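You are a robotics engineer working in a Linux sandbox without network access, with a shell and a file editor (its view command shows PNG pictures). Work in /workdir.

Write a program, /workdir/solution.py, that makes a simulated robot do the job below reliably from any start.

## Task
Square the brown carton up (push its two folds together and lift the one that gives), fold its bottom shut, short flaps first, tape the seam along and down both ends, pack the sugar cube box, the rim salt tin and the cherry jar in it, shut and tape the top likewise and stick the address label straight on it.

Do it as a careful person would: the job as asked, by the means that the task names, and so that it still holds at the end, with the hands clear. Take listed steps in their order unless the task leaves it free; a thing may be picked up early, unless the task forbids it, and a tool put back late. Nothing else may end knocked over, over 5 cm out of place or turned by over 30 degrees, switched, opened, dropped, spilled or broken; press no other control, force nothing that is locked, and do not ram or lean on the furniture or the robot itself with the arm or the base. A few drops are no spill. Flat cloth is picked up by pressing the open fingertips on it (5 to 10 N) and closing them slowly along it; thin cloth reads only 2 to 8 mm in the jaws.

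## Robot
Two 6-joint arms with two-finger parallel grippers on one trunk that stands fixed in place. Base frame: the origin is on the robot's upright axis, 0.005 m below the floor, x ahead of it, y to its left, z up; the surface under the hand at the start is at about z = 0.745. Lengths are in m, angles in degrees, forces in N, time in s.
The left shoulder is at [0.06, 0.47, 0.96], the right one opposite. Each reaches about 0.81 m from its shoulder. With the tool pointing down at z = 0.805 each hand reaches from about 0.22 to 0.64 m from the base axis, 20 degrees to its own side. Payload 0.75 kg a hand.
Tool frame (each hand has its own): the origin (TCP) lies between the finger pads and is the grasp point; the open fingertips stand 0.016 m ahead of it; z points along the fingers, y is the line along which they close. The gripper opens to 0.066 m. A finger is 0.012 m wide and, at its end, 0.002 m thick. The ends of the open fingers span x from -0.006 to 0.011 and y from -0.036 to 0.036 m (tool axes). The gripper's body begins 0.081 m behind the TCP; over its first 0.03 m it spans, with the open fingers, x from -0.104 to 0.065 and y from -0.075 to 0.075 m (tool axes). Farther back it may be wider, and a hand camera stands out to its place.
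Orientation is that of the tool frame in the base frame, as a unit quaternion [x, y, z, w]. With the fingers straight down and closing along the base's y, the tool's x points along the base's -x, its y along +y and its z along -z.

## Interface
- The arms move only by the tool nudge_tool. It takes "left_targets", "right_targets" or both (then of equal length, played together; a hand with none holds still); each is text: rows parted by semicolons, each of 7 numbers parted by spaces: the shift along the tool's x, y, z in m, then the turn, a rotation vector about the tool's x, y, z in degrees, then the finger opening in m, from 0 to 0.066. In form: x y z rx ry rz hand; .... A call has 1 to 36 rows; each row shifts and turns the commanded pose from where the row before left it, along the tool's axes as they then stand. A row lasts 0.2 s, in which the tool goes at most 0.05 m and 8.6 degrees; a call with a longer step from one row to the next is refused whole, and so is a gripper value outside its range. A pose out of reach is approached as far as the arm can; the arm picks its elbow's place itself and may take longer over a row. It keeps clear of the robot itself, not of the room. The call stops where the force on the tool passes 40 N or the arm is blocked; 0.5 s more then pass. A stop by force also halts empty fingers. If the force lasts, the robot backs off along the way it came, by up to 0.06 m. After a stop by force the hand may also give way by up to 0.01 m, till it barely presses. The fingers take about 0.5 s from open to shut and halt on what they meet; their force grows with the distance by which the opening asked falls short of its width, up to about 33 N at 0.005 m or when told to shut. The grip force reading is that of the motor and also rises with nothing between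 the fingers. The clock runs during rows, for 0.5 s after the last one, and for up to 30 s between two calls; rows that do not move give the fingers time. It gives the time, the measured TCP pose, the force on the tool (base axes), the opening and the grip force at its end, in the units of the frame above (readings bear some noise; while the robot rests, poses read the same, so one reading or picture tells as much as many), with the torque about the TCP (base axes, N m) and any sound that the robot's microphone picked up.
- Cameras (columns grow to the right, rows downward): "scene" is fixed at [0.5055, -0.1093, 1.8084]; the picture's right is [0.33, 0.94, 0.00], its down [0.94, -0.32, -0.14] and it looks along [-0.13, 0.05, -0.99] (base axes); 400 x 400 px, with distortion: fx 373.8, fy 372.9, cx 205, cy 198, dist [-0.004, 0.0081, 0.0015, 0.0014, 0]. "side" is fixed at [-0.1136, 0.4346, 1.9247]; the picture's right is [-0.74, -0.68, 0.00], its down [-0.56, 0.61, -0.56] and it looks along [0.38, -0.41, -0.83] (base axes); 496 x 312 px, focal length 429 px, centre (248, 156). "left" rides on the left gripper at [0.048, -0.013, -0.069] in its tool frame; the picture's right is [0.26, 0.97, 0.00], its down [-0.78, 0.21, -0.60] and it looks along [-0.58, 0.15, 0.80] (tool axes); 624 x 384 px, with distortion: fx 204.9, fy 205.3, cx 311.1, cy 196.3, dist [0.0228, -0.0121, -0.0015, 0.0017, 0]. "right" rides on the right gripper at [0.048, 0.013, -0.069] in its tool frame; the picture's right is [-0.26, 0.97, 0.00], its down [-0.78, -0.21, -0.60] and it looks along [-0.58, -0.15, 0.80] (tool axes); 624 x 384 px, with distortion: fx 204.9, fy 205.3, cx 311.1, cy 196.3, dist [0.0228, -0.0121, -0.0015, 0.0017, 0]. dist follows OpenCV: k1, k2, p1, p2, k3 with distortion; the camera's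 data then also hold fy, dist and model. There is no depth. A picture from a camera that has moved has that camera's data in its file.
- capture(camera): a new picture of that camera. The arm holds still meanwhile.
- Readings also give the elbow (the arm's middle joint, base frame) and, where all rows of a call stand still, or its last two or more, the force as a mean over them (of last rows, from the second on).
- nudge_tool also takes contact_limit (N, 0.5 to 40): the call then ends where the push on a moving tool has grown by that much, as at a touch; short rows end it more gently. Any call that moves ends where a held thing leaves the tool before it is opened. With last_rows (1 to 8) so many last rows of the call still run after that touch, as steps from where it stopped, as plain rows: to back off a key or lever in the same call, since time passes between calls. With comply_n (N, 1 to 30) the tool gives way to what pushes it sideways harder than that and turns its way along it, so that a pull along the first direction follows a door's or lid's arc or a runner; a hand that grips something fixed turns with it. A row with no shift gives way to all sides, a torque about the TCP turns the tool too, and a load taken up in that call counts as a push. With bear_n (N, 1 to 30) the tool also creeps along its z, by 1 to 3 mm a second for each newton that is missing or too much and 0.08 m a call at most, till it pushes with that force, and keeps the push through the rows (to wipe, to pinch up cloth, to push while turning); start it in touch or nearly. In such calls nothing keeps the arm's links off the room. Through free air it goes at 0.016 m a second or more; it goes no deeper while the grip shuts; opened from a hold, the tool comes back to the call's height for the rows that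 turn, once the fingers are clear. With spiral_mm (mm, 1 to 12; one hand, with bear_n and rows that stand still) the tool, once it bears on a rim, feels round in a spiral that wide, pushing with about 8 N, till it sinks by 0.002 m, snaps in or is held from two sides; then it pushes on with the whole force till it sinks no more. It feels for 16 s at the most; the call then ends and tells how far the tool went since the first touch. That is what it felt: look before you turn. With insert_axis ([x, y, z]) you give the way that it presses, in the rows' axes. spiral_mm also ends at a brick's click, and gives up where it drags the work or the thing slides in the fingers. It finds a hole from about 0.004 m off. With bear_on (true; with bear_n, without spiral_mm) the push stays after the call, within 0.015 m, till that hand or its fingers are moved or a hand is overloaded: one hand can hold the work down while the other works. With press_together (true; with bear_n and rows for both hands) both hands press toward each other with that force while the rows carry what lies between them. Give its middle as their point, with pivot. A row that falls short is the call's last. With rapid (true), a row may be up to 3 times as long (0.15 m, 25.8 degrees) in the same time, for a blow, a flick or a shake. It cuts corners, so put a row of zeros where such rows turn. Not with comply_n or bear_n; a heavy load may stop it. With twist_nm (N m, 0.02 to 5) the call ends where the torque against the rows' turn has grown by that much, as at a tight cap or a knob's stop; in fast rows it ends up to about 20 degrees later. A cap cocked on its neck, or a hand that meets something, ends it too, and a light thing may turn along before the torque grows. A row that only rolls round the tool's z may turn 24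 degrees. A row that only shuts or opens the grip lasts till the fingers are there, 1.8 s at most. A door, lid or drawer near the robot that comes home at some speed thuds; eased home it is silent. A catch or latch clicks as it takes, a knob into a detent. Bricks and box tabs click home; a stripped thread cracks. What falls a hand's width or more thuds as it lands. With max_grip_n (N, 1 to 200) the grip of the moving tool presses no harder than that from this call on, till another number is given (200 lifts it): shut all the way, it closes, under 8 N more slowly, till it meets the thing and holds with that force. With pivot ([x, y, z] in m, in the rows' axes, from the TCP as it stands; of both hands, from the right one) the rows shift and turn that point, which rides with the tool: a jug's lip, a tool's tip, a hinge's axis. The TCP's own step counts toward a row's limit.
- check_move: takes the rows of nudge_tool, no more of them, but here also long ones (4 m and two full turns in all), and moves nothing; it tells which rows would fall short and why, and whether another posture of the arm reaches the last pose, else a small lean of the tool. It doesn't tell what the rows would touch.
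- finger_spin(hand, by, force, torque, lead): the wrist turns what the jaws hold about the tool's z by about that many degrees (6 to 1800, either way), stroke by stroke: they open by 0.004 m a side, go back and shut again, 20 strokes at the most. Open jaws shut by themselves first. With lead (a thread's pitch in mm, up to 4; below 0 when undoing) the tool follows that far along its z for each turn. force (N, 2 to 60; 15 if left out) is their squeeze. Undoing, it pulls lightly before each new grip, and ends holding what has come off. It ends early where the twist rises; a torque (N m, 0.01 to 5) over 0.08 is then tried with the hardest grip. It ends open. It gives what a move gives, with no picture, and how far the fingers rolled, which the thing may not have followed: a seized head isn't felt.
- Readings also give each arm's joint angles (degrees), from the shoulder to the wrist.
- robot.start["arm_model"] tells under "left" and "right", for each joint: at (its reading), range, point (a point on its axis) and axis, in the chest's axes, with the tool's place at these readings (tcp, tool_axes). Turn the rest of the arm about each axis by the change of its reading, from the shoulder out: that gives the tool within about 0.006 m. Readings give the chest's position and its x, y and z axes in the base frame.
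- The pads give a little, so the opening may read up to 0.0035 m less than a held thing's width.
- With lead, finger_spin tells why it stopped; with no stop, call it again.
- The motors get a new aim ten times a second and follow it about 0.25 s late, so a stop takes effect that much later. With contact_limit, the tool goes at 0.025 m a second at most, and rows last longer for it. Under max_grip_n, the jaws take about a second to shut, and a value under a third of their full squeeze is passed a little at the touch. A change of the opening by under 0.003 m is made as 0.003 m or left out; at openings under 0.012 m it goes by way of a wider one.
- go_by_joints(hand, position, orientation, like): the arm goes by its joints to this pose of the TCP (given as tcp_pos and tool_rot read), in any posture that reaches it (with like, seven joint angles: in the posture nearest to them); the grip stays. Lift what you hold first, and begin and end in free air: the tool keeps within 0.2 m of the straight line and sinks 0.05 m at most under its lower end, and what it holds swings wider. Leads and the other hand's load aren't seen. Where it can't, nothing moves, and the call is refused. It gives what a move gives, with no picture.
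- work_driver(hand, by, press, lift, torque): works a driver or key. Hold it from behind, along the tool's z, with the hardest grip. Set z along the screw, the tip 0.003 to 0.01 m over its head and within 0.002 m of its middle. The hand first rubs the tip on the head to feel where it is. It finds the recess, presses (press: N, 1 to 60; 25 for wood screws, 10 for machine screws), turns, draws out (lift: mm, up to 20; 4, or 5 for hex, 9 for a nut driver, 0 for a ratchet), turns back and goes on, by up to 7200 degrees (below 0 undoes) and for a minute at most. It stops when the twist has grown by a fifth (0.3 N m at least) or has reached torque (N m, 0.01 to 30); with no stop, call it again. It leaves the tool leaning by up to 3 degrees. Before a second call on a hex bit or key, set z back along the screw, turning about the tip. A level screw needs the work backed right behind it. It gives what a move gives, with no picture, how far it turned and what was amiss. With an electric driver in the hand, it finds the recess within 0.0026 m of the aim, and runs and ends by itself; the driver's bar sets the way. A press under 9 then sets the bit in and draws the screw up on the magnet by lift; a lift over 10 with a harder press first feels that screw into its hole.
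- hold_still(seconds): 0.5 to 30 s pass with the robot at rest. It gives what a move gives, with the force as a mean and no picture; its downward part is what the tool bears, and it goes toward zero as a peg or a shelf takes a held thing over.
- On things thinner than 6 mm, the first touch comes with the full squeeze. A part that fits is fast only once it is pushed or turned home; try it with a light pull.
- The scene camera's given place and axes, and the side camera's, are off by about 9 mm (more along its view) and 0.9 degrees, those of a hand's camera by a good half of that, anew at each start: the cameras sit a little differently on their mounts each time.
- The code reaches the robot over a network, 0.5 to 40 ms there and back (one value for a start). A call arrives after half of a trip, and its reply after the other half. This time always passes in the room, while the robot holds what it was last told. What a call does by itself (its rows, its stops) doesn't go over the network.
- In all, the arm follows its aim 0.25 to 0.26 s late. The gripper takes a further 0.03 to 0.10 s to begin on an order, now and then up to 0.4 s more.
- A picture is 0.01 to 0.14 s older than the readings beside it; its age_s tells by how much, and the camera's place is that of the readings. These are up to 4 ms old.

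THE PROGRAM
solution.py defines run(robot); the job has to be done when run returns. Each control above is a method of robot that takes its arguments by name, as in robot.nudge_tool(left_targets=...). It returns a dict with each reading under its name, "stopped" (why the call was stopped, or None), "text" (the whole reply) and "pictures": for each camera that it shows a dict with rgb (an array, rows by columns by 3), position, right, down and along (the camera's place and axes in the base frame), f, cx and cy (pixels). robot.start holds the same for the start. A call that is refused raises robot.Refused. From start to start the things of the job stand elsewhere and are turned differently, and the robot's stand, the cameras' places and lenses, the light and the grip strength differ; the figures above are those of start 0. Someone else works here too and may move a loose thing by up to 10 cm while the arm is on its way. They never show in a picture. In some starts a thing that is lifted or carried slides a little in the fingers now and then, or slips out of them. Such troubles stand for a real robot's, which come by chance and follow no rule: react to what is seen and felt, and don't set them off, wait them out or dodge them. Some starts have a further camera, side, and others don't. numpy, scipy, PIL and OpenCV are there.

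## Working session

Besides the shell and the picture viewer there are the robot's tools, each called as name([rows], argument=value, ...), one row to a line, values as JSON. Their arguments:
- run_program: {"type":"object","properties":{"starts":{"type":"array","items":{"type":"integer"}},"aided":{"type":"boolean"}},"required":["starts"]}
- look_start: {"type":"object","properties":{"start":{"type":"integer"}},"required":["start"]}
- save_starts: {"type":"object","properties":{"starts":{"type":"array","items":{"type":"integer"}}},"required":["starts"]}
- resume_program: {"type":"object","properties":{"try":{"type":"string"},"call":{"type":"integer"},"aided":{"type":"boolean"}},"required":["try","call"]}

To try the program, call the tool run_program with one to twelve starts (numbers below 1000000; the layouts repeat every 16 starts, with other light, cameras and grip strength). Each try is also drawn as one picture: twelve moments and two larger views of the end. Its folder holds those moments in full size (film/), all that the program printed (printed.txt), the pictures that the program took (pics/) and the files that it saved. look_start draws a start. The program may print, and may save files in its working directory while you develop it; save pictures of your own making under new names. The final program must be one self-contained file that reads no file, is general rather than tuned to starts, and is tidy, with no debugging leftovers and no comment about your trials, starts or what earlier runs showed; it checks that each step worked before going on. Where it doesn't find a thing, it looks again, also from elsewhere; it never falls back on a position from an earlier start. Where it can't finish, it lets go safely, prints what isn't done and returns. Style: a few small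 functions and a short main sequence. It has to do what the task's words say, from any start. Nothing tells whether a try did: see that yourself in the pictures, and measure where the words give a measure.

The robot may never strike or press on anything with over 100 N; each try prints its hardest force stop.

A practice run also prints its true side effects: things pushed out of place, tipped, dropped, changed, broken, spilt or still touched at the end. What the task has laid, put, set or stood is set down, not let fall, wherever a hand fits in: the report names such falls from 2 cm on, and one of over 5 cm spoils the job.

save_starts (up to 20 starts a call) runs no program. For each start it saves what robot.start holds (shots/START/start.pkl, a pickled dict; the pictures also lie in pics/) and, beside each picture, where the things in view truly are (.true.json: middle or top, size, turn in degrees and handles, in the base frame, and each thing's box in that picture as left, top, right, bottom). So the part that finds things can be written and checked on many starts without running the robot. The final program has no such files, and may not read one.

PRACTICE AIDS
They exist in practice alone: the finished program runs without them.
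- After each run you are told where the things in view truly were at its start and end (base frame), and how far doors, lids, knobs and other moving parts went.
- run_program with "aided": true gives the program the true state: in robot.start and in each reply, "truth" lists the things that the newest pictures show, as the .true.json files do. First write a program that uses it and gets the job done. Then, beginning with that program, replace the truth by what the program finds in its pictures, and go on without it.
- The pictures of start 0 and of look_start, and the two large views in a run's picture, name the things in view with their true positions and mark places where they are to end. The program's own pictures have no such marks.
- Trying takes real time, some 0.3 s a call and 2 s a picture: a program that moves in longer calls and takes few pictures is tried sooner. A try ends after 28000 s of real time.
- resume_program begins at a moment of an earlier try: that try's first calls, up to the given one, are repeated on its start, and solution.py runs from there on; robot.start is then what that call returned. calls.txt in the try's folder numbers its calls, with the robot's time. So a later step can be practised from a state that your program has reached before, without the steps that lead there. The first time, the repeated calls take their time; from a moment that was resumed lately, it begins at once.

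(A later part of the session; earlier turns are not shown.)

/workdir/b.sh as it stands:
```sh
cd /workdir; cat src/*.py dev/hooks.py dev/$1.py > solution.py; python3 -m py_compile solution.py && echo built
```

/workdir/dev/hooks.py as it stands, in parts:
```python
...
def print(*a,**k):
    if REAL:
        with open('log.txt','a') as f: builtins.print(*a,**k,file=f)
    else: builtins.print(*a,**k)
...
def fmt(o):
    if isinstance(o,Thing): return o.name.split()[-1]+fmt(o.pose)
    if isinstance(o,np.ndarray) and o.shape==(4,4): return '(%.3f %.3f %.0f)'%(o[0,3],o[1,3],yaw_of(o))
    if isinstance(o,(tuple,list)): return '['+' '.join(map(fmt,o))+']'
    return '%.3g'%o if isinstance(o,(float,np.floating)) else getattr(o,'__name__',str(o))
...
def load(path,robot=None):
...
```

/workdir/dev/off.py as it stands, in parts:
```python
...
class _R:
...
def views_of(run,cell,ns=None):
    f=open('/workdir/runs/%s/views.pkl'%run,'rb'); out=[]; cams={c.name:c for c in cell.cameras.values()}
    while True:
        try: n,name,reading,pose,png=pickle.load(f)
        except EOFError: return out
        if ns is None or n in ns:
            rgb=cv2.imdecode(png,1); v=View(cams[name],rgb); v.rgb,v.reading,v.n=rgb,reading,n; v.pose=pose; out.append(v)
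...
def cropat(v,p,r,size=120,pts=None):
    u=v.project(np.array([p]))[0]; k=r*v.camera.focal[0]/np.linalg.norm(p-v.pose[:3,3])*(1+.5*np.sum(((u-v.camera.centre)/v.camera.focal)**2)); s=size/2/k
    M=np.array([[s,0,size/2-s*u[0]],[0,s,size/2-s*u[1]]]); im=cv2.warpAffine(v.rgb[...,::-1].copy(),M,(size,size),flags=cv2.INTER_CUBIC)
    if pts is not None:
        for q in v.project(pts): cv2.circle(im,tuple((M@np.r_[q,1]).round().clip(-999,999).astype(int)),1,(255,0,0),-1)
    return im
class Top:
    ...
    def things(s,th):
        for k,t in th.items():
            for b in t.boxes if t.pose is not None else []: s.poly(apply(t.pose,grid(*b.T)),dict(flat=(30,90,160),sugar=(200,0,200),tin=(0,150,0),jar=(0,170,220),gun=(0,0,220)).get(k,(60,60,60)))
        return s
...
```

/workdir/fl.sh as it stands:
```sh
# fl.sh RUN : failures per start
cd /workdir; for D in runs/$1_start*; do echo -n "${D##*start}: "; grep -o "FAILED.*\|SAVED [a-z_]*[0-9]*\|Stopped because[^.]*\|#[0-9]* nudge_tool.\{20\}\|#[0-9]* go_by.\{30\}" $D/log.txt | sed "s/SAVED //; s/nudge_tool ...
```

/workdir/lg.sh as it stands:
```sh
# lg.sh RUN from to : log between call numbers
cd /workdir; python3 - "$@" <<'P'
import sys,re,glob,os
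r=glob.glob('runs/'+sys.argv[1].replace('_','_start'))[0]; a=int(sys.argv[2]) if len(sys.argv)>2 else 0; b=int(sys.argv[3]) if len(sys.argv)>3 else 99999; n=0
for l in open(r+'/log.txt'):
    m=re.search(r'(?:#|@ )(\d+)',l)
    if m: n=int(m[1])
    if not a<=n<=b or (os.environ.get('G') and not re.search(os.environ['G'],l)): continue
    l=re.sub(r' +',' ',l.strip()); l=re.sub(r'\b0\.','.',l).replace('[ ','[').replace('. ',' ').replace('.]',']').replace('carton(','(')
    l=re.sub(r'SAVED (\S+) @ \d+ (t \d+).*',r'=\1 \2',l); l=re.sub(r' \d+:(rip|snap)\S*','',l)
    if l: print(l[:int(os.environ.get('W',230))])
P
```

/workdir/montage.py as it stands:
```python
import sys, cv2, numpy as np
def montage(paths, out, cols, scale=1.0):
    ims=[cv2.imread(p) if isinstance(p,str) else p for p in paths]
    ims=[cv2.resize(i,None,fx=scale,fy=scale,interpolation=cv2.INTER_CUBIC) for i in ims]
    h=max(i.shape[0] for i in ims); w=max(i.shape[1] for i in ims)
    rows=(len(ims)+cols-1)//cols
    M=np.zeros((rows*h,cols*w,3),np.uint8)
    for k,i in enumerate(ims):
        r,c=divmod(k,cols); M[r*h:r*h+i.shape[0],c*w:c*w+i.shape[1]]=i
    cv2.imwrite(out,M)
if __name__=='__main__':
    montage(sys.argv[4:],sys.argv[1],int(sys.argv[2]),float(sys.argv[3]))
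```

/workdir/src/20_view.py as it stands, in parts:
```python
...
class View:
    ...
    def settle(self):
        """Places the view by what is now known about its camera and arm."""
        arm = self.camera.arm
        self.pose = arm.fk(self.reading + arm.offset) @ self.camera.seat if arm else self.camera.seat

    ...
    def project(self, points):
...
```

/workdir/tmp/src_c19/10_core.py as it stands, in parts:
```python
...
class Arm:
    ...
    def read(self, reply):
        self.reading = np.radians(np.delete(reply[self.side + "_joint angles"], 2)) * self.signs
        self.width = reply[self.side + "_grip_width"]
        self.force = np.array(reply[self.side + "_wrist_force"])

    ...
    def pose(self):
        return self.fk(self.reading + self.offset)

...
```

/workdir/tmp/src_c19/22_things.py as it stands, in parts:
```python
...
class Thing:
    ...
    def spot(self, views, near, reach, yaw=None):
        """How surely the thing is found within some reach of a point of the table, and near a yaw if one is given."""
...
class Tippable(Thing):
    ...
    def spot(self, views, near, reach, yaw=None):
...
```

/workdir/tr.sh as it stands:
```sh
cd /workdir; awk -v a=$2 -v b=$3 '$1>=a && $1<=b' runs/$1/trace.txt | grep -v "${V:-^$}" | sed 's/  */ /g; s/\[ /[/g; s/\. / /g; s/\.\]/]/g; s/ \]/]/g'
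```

```bash
cd /workdir; sh tr.sh 142_start274 452 476 | cut -c1-200; W=150 sh lg.sh 142_272 640 760 | grep -v "felt\|carried\|^spot" | cut -c1-170 | head -30
```

```text
452 reach_good l[589 193 781] e[-0.1 -2.7 5.1] f[-14 6 4] w63.6 r[268 -470 1167] e[-2.9 -0.4 7.2] f[2 3 0] w64.0
453 settle l[585 200 775] e[-4.1 1.1 -1.4] f[16 -7 -7] w63.6 r[268 -470 1167] e[-2.9 -0.4 7.2] f[2 4 0] w64.0
454 jaws l[585 201 774] e[-4.1 2.5 -2] f[22 -10 -2] w46.4 r[268 -470 1167] e[-2.9 -0.4 7.2] f[3 2 0] w64.0
455 move_good l[586 197 859] e[-2.8 0.8 -1.8] f[2 1 -10] w46.4 r[268 -470 1167] e[-2.9 -0.4 7.2] f[2 2 0] w64.0
456 move_good l[586 197 859] e[-2.8 0.8 -1.8] f[2 0 -9] w46.4 r[268 -470 1167] e[-2.9 -0.4 7.2] f[2 3 0] w64.0
457 move_good l[331 -1 863] e[0.6 -0.8 1.5] f[-8 17 -2] w46.4 r[268 -470 1167] e[-2.9 -0.4 7.2] f[4 2 0] w64.0
476 move_good l[336 -29 851] e[-0.1 0.3 -0.1] f[-2 6 -3] w46.4
#640 LOC (.383 -.254 -82) moved (-.000 .003 0) skew 2 hits [201] err [5 -1 2] yaw -.0 roll 180 tilt -.0 th 92 fl 89 89 ? 90 | 0 0 0 1
?stand_aside 0s [(.383 -.254 -82)] room 15; ?move_good 0s no; plan move_it_away 1s room 10 [(.300 .030 90)]
plan remove 0s room 10 [move_good box(.504 .000 19) (.300 .030 90) 1 0 62]
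#657 left box [9 -3 3] yaw 0 w 63.7 60.2
plan move_good 0s room 12 [box(.300 .030 90) (.383 -.255 -82) 1 0 76 .23]
#679 left box [6 2 1] yaw -1 w 63.7 60.2
#688 LOC (.384 -.255 -82) moved (.000 .001 0) skew 2 hits [210] err [4 -2 2] yaw -.3 roll 180 tilt -.0 th 92 fl 89 89 ? 90 | 0 0 0 1
=pack_one688 t 1272
?crease_short_flaps 0s no; ?room_to_crease 0s no; ?work_on_the_carton 1s [(.400 -.180 -82) 1] room 14; plan slide 0s room 14 [(.384 -.255 -82) (.400 -
#716 LOC (.404 -.179 -80) moved (-.001 .004 2) skew 2 hits [210] err [4 -2 2] yaw -.6 roll 180 tilt .0 th 92 fl 89 89 ? 90 | 0 0 0 1
?room_to_crease 0s [(.404 -.179 -80)] room 15; plan crease_short_flaps 0s room 15 [(.404 -.179 -80) 110 0]
#722 crease l[2 -2 5] r[-2 3 2] err [6 -1 2] yaw -.1 roll 180 tilt .0 th 92 fl 89 89 90 ? | 110 104 0 1
#733 LOC (.404 -.181 -80) moved (.002 .000 0) skew 2 hits [186] err [4 -1 2] yaw -.3 roll 180 tilt .0 th 92 fl 89 89 ? 90 | 57 54 0 1
=crease733 t 1356
?work_on_the_carton 4s [(.380 -.180 -56) 1] room 4; plan slide 0s room 15 [(.404 -.181 -80) (.380 -.180 -56) 1 45 30]
```

```bash
cd /workdir; W=130 sh fl.sh 142 | cut -c1-260; cat tr.sh; sed -n '458,462p' runs/142_start274/calls.txt | cut -c1-300; grep -a "^ *#458\|^ *#462" runs/142_start274/log.txt | cut -c1-700
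```

```text
267:  sq142 st174 cr208 pl236 shut270 tape343 up405 pack_one453 pack_one500 pack_one547 cr564 pl596 shut630 tape690 label759 return_gun

268:  sq138 st170 cr204 pl230 shut264 tape337 up398 pack_one446 pack_one493 FAILED the fingers have landed on something [pack_one, pack

269:  sq139 st169 cr203 pl229 shut263 tape338 up394 pack_one441 pack_one488 pack_one543 cr587 pl617 shut651 #688 stopped in row 3 (r ta

270:  sq139 st172 cr206 pl234 shut268 tape340 up403 pack_one450 pack_one497 FAILED there is no room to take a good [pack_one, require] 

271:  sq106 st159 cr193 pl221 shut255 tape315 up377 pack_one424 pack_one471 FAILED the sugar cube box has been moved [pack_one, pack, h

272:  #73 stopped in row 4 (r #77 stopped in row 3 (r #80 stopped in row 3 (r #83 stopped in row 3 (r FAILED a move was cut short [sq, 

273:  sq102 st133 cr167 pl194 shut228 tape301 FAILED there is no room to roll over [up, rehearse] fail331 up408 FAILED the sugar cube b

274:  sq102 st133 cr167 pl194 shut228 tape289 up349 pack_one397 pack_one444 #458 stopped in row 9 (l #462 stopped in row 3 (l #466 stop

275:  sq101 st130 cr164 pl190 shut224 #245 stopped in row 18 ( FAILED something has slipped out of the fingers [tape, take_gun, move, m

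276:  sq137 st169 cr203 pl231 shut265 tape326 up387 pack_one434 pack_one482 pack_one529 cr546 pl579 shut613 tape673 label742 return_gun

277:  #149 stopped in row 2 (l sq191 st223 cr257 pl285 shut319 #333 stopped in row 7 (r FAILED something has slipped out of the fingers

279:  sq185 st216 cr250 pl277 shut311 tape387 up488 pack_one536 pack_one562 pack_one609 cr626 pl657 shut691 tape752 label821 return_gun

cd /workdir; awk -v a=$2 -v b=$3 '$1>=a && $1<=b' runs/$1/trace.txt | grep -v "${V:-^$}" | sed 's/  */ /g; s/\[ /[/g; s/\. / /g; s/\.\]/]/g; s/ \]/]/g'
458 861.3 s nudge_tool
459 862.0 s go_by_joints
460 862.7 s go_by_joints
461 863.9 s nudge_tool
462 864.9 s nudge_tool
  #458 nudge_tool stopped in row 9 (left hand): the force on the tool passed its limit at 40 N (the readings are from after the stop); the commanded pose is now the measured one 
  #462 nudge_tool stopped in row 3 (left hand): the force on the tool passed its limit at 40 N (the readings are from after the stop); the commanded pose is now the measured one 
```

```bash
cd /workdir; cat dev/jt.py; python3 - <<'E'
import pickle,numpy as np
np.set_printoptions(linewidth=200,suppress=True)
J=pickle.load(open('/workdir/runs/142_start274/joints.pkl','rb'))
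print(type(J),len(J)); print(J[456] if isinstance(J,list) else list(J.items())[456])
E
grep -a "^ *#458" runs/142_start274/printed.txt | cut -c1-900; sed -n 1,60p dev/hooks.py | cut -c1-260
```

```text
import pickle,sys,numpy as np
np.set_printoptions(precision=1,suppress=True,linewidth=200)
f=open('/workdir/runs/%s/joints.pkl'%sys.argv[1],'rb')
while True:
    try: L=pickle.load(f)
    except EOFError: break
    for n,s,g,r,d,F,o,m,p in L:
        if int(sys.argv[2])<=n<=int(sys.argv[3]) and (len(sys.argv)<5 or s[0]==sys.argv[4]): print(n,s[0],np.degrees(g).round(),'err',np.degrees(r-g),'drift',d.round(),F.round())
<class 'list'> 2

# ================= DEV HOOKS
import pickle, os, sys, traceback, time, builtins
np.set_printoptions(precision=3, suppress=True, linewidth=220)
REAL='/runs/' in os.getcwd()
def print(*a,**k):
    if REAL:
        with open('log.txt','a') as f: builtins.print(*a,**k,file=f)
    else: builtins.print(*a,**k)
class Spy:
    def __init__(s, robot): s.r=robot; s.start=robot.start; s.Refused=robot.Refused; s.n=0; s.H=[]; s.T={}; s.seen(robot.start); s.t=0
    def seen(s,o):
        for t in o.get('truth') or []: s.T[t['name']]=dict(t,n=s.n)
    def __getattr__(s,name):
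        f=getattr(s.r,name)
        def call(**kw):
            try: o=f(**kw)
            except s.Refused as e: s.refused=getattr(s.__dict__,'refused',0)+1; raise
            s.n+=1; s.seen(o); s.H+=['%d:'%s.n+l[7:11] for l in o['text'].split('\n') if l.startswith('heard')]; s.t=o.get('time_s',s.t)
            ex=[l for l in o['text'].split('\n') if not l.startswith(('left_','right_','chest','time_s','taken','left joints','right joints','stops so','stopped in','heard: rip','heard: snap'))]
            if ex or o['stopped']: print('  #%d'%s.n,name,o['stopped'],' | '.join(ex)[:260])
            return o
        return call
def wrap(d,p=360.): return (d+p/2)%p-p/2
def fmt(o):
    if isinstance(o,Thing): return o.name.split()[-1]+fmt(o.pose)
    if isinstance(o,np.ndarray) and o.shape==(4,4): return '(%.3f %.3f %.0f)'%(o[0,3],o[1,3],yaw_of(o))
    if isinstance(o,(tuple,list)): return '['+' '.join(map(fmt,o))+']'
    return '%.3g'%o if isinstance(o,(float,np.floating)) else getattr(o,'__name__',str(o))
def show(rig,*arms,tag=''):
    for a in arms: print('#%d %s %s at'%(rig.robot.n,tag,a.side[0]),a.pose[:3,3],'err',((a.pose-a.aim)[:3,3]*1e3).round(1),'w %.4f'%a.width)
_possible=possible
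def possible(cell,motion,options,things,least):
    t=time.time(); o=_possible(cell,motion,options,things,least)
    if o: r=Rehearsal(cell,things,-1); motion(r,*o)
    print(' ?%s %.0fs'%(motion.__name__,time.time()-t),*([fmt(o).replace('carton',''),why(cell,motion,o,things) if 'why' in globals() else 'room %.0f'%(r.room*1e3)] if o else ['no']),end=';'); return o
_choose=choose
def choose(cell,motion,options,things,*a):
    t=time.time(); o=_choose(cell,motion,options,things,*a); r=Rehearsal(cell,things,-1); motion(r,*o)
    print(' plan %s %.0fs room %.0f'%(motion.__name__,time.time()-t,r.room*1e3),fmt(o)); return o
def true_frame(T,age=99999,now=0):
    g=lambda n:(lambda t:t if t and now-t['n']<age else None)(T.get('brown carton '+n if n else 'brown carton'))
    th=[g(n)['now'] for n in('left wall','right wall') if g(n)]+[180-g(n)['now'] for n in ['back wall'] if g(n)]; th=np.radians(th[0]) if th else np.pi/2
    w=np.array([np.cos(th),np.sin(th),0]); n=np.array([np.sin(th),-np.cos(th),0])
    M={'front':(-.085*w-.002*Y,-Y,.0555),'back':(.085*w+.002*Y,Y,.0555),'left':(-.12*X-.002*n,-n,.0515),'right':(.12*X+.002*n,n,.0515)}; a=[];b=[]
    for k,(p,o,h) in M.items():
        t=g('' if k=='front' else k+' wall')
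        if t: a.append(p); b.append(t['centre'])
        for e,s in(('bottom',1),('top',-1)):
            t=g('%s %s flap'%(k,e))
            if t: a.append(p+s*h*Z); b.append(t['pivot'])
    if len(a)<3: return None,0,''
    a,b=np.array(a),np.array(b); R_=Rotation.align_vectors(b-b.mean(0),a-a.mean(0))[0].as_matrix(); K=shift(*(b.mean(0)-R_@a.mean(0))); K[:3,:3]=R_
    fl=' | '.join(' '.join('%d'%g('%s %s flap'%(k,e))['now'] if g('%s %s flap'%(k,e)) else '?' for k in('left','right','front','back')) for e in('bottom','top'))
    return K,np.degrees(th),fl
def report(cell,tag,age=4):
    r=cell.robot; K,th,fl=true_frame(r.T,age,r.n); c=cell.carton; txt=''
    if K is not None:
        if isinstance(c,Carton):
            E=inverse(c.pose)@K; d=E[:3,3]-c.stance[:3,3]; txt='err %s yaw %.1f roll %.0f tilt %.1f'%((d*1e3).round(),yaw_of(E),np.degrees(np.arctan2(E[2,1],E[2,2])),np.degrees(E[2,0]))Traceback (most recent call last):
  File "<stdin>", line 4, in <module>
IndexError: list index out of range
```

```bash
cd /workdir; python3 dev/jt.py 142_start274 456 477 l; python3 dev/jt.py 142_start274 518 524 l; echo; python3 dev/jt.py 142_start272 70 86 r;  W=220 sh lg.sh 142_272 37 200 | grep -v "felt\|^spot\|stopped" | cut -c1-200 | head -24
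```

```text
456 l [-23.  46.  57. -14.  66.  39.] err [-0.1 -0.3  0.8  0.3 -0.1 -0.1] drift [-1. -1. -1.  1.  1. -1.] [ 2.  0. -9.]
457 l [-63.  36.  77.   7.  59. -49.] err [-0.  -0.  -0.2  0.1  0.1  0.3] drift [-1.  1. -1.  1.  1. -1.] [-8. 17. -2.]
476 l [-63.  37.  78.   9.  47. -54.] err [0.  0.  0.  0.  0.1 0. ] drift [0. 0. 0. 0. 0. 0.] [-2.  6. -3.]
518 l [-63.   7.  72.   7.  59. -49.] err [ 0.3  0.3 -1.  -0.6  0.7  0.7] drift [-1. -1. -1. -1.  1.  1.] [ 1. -1. -7.]
519 l [  1.   7.  72.   7.  59. -49.] err [ 0.2  0.  -1.5 -0.5  0.6  0.8] drift [ 1. -1. -1. -1.  1.  1.] [-2. -1. -8.]
522 l [  1.   7.  72.   7.  59. -49.] err [ 0.2  0.  -1.5 -0.5  0.6  0.8] drift [ 1. -1. -1. -1.  1.  1.] [-3. -1. -8.]
523 l [  1.   7.  72.   7.  59. -49.] err [ 0.2  0.  -1.5 -0.5  0.6  0.8] drift [ 1. -1. -1. -1.  1.  1.] [-2. -1. -8.]

70 r [ 50.  67.  36. -17.  70.  65.] err [-0.1 -0.1  0.4 -0.  -0.3  0. ] drift [-1. -1.  1. -1. -1.  1.] [15. 18. -1.]
71 r [ 50.  63.  28. -16.  81.  63.] err [-0.   0.5 -0.4  0.3  0.2 -0.2] drift [-1. -1. -1.  1.  1. -1.] [-1. -1. -9.]
72 r [ 50.  63.  28. -16.  81.  63.] err [-0.   0.5 -0.4  0.3  0.2 -0.2] drift [-1. -1. -1.  1.  1. -1.] [-2. -1. -9.]
85 r [ 50.  59.  36. -15.  75.  52.] err [ 0.   0.1  0.   0.   0.  -0.1] drift [0. 0. 0. 0. 0. 0.] [ -8. -10.  -4.]
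#46 LOC (.407 -.190 -2) moved (.001 .001 0) skew 0 hits [261] err [ -4 3] yaw -.1 th 2 fl 0 0 0 0 | 0 ? ? 0
?open_flat 0s no; ?open_the_carton 6s no; plan open_the_carton 0s room 15 [(.380 -.180 5) .06]
?open_the_carton 0s no; plan move_it_away 0s room 15 [(.381 -.613 7)]
plan remove 0s room 15 [shove_gun gun(.381 -.583 7) (.381 -.613 7) 90 0]
?open_the_carton 0s no; plan move_it_away 2s room 1 [(.475 -.002 19)]
plan remove 0s room 1 [move_good box(.505 -.032 -11) (.475 -.002 19) 1 0 75]
FAILED a move was cut short ['square_up', 'lay_out', 'make_room', 'move_away', 'perform', 'remove', 'h', 'move_good', 'move', 'move', 'play', 'play', 'require']
#86 err [ -4 3] yaw -.1 th 2 fl 0 ? 0 ? | 0 0 0 0
=fail86 t 148
#106 LOC (.407 -.190 -2) moved (.000 -.000 -0) skew 0 hits [255] err [ -4 3] yaw -.0 th 2 fl 0 0 0 0 | 0 ? ? 0
#115 LOC (.406 -.190 -2) moved (-.001 -.000 0) skew 0 hits [263] err [1 -4 3] yaw -.1 th 2 fl 0 0 0 0 | 0 ? ? 0
?open_flat 0s no; ?open_the_carton 5s no; plan open_the_carton 0s room 15 [(.380 -.180 5) .06]
?open_the_carton 0s [(.380 -.180 5) .06] room 15; ?open_the_carton 0s no; plan move_it_away 3s room 3 [(.472 -.002 19)]
plan remove 0s room 3 [move_good box(.502 -.032 -11) (.472 -.002 19) 1 0 75]
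FAILED the right arm does not reach ['square_up', 'lay_out', 'make_room', 'move_away', 'perform', 'remove', 'h', 'move_good', 'reach_good', 'move', 'move', 'trace']
#123 err [1 -4 3] yaw -.1 th 2 fl 0 ? 0 0 | 0 ? 0 0
=fail123 t 212
#140 LOC (.406 -.190 -2) moved (.000 .000 0) skew 0 hits [254] err [1 -4 3] yaw -.1 th 2 fl 0 0 0 0 | 0 ? ? 0
#149 LOC (.406 -.190 -2) moved (-.000 .000 -0) skew 0 hits [263] err [1 -4 3] yaw -.1 th 2 fl 0 0 0 0 | 0 ? ? 0
?open_flat 0s no; ?open_the_carton 8s no; plan open_the_carton 1s room 15 [(.380 -.180 5) .06]
?open_the_carton 0s [(.380 -.180 5) .06] room 15; ?open_the_carton 0s no; plan move_it_away 7s room -1 [(.504 .000 19)]
plan remove 0s room -1 [move_good box(.504 -.030 -11) (.504 .000 19) 1 0 62]
#166 left box [6 -4 3] yaw -1 w 65.9 60.2
?open_the_carton 0s [(.380 -.180 5) .06] room 15; ?open_the_carton 0s no; plan move_it_away 2s room 15 [(.385 .108 0)]
```

```bash
cd /workdir; W=200 sh lg.sh 142_277 319 365 | cut -c1-220| head -20; sh tr.sh 142_start277 326 336 | cut -c1-170; cat > tmp/a.py <<'E'
exec(open('dev/off.py').read())
fs=sorted(glob.glob('runs/142_start277/fail*.pkl')); print(fs)
c=load(fs[-1][5:-4],_R())
g=c.things['gun']; print(fmt(g.pose),fmt(c.gun_home),c.table.reshape(-1,2).round(2).tolist())
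vs=views_of('142_start277',c,range(334,400)); print([(v.n,v.camera.name) for v in vs])
p=np.array([.53,-.68,.78])
ims=[cropat(v,p,.2,230) for v in vs if np.all(np.abs(v.project(np.array([p]))[0]-v.camera.centre)<v.camera.centre*1.1)][:10]
ims+=[0*ims[0]]*(-len(ims)%5)
cv2.imwrite('tmp/a.png',np.vstack([np.hstack(ims[i:i+5]) for i in range(0,len(ims),5)]))
E
python3 tmp/a.py
```

```text
#319 LOC (.399 -.178 -44) moved (.009 .010 3) skew -3 hits [138] err [-2 -6 -3] yaw .0 roll -0 tilt -.0 th 92 fl 89 89 90 90 | 0 0 2 0
=shut319 t 513
?room_to_tape 0s [(.399 -.178 -44) 118 0] room 15; ?take_gun 0s [gun(.664 -.624 28)] room 15; spot gun .96 (.661 -.625 30) [2 2] 0
#332 gun believed [7 - 20] -15.6 true [2 - 16] in -.2 out -16.0 w 21.8
plan run_tape 0s room 15 [(.399 -.178 -44) 118 0]
#333 nudge_tool stopped in row 7 (right hand): the held thing left the tool; the commanded pose is now the measured one
FAILED something has slipped out of the fingers ['tape', 'perform', 'run_tape', 'enter', 'descend', 'rise', 'play', 'play', 'require']
#337 err [-2 -6 -3] yaw .0 roll -0 tilt -.0 th 92 fl 89 89 89 89 | 0 ? 2 0
=fail337 t 543
spot gun .37 (.520 -.657 41) [-144 -32] 11
#355 LOC (.400 -.178 -43) moved (.000 .001 0) skew -3 hits [146] err [-2 -7 -3] yaw -.0 roll -0 tilt -.0 th 92 fl 89 89 89 89 | 0 ? 2 0
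?room_to_tape 0s [(.400 -.178 -43) 118 0] room 15; ?take_gun 0s [gun(.520 -.657 41)] room 15; spot gun .35 (.564 -.664 31) [32 19] -9
spot gun .29 NO
spot gun .44 (.544 -.674 28) [12 9] -12
FAILED the tape gun has been moved ['tape', 'take_gun', 'confirm']
326 take_gun r[638 -664 763] e[3.8 -1.2 3.7] f[-20 9 6] w44.9
327 settle r[632 -661 758] e[1 0.7 -0.9] f[22 -12 -8] w44.9
328 jaws r[632 -661 758] e[1 0.7 -0.9] f[13 -6 -4] w21.8
329 take_gun r[636 -664 845] e[1.3 -0.7 -4] f[1 -1 -14] w21.8
336 rise r[630 -659 1033] e[0.7 -0.1 0.6] f[4 -3 -1] w0.0
['runs/142_start277/fail337.pkl', 'runs/142_start277/fail375.pkl', 'runs/142_start277/fail399.pkl', 'runs/142_start277/fail430.pkl', 'runs/142_start277/fail461.pkl']
(0.520 -0.677 33) (0.664 -0.624 28) [[1.0199999809265137, 0.3199999928474426], [0.25999999046325684, 0.3199999928474426], [0.2199999988079071, 0.28999999165534973], [0.20999999344348907, 0.2800000011920929], [0.20999999344348907, 0.1599999964237213], [0.2199999988079071, 0.10000000149011612], [0.23000000417232513, 0.03999999910593033], [0.25, -0.07000000029802322], [0.3799999952316284, -0.7599999904632568], [1.0199999809265137, -0.7599999904632568]]
[(347, 'right'), (348, 'scene'), (354, 'right'), (355, 'scene'), (360, 'right'), (366, 'right'), (367, 'scene'), (373, 'right'), (374, 'scene'), (385, 'right'), (386, 'scene'), (391, 'right'), (397, 'right'), (398, 'scene')]
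```

View /workdir/tmp/a.png

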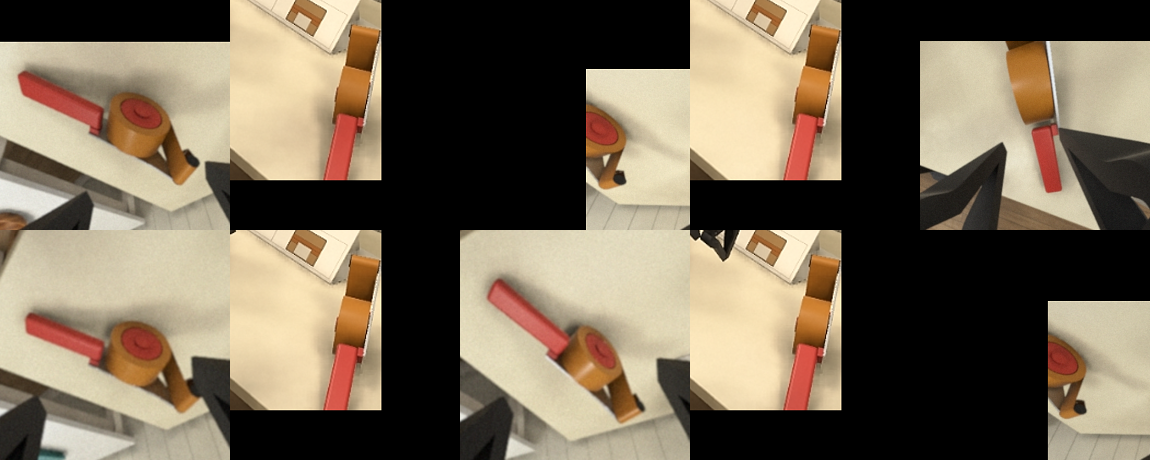

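```bash
cd /workdir; sh b.sh rr; python3 -c "import solution"; cat > tmp/a.py <<'E'
exec(open('dev/off.py').read())
import time
run='142_start270'
c=load(run+'/survey37',_R()); vs=views_of(run,c,range(38)); [v.settle() for v in vs]
for name,g in c.things.items():
    x, y = {"gun": (0.45, -0.58), "leaflet": (0.7, -0.25)}.get(name, (0.45, 0.18))
    t=time.time(); g.spot(vs,np.array([x,y,g.pose[2,3]]),.32); print('%.1fs'%(time.time()-t))
E
python3 tmp/a.py | paste - -
```

```text
built
  spot box 0.82 (0.246 0.154 -92);9.9s	  spot tin 0.74 (0.393 0.072 0);0.4s
  spot jar 0.79 (0.473 0.055 0);0.5s	  spot feeder 0.83 (0.458 0.176 -2);2.7s
  spot gun 0.94 (0.344 -0.531 7);3.8s	  spot leaflet 0.78 (0.727 -0.202 1);1.4s
```

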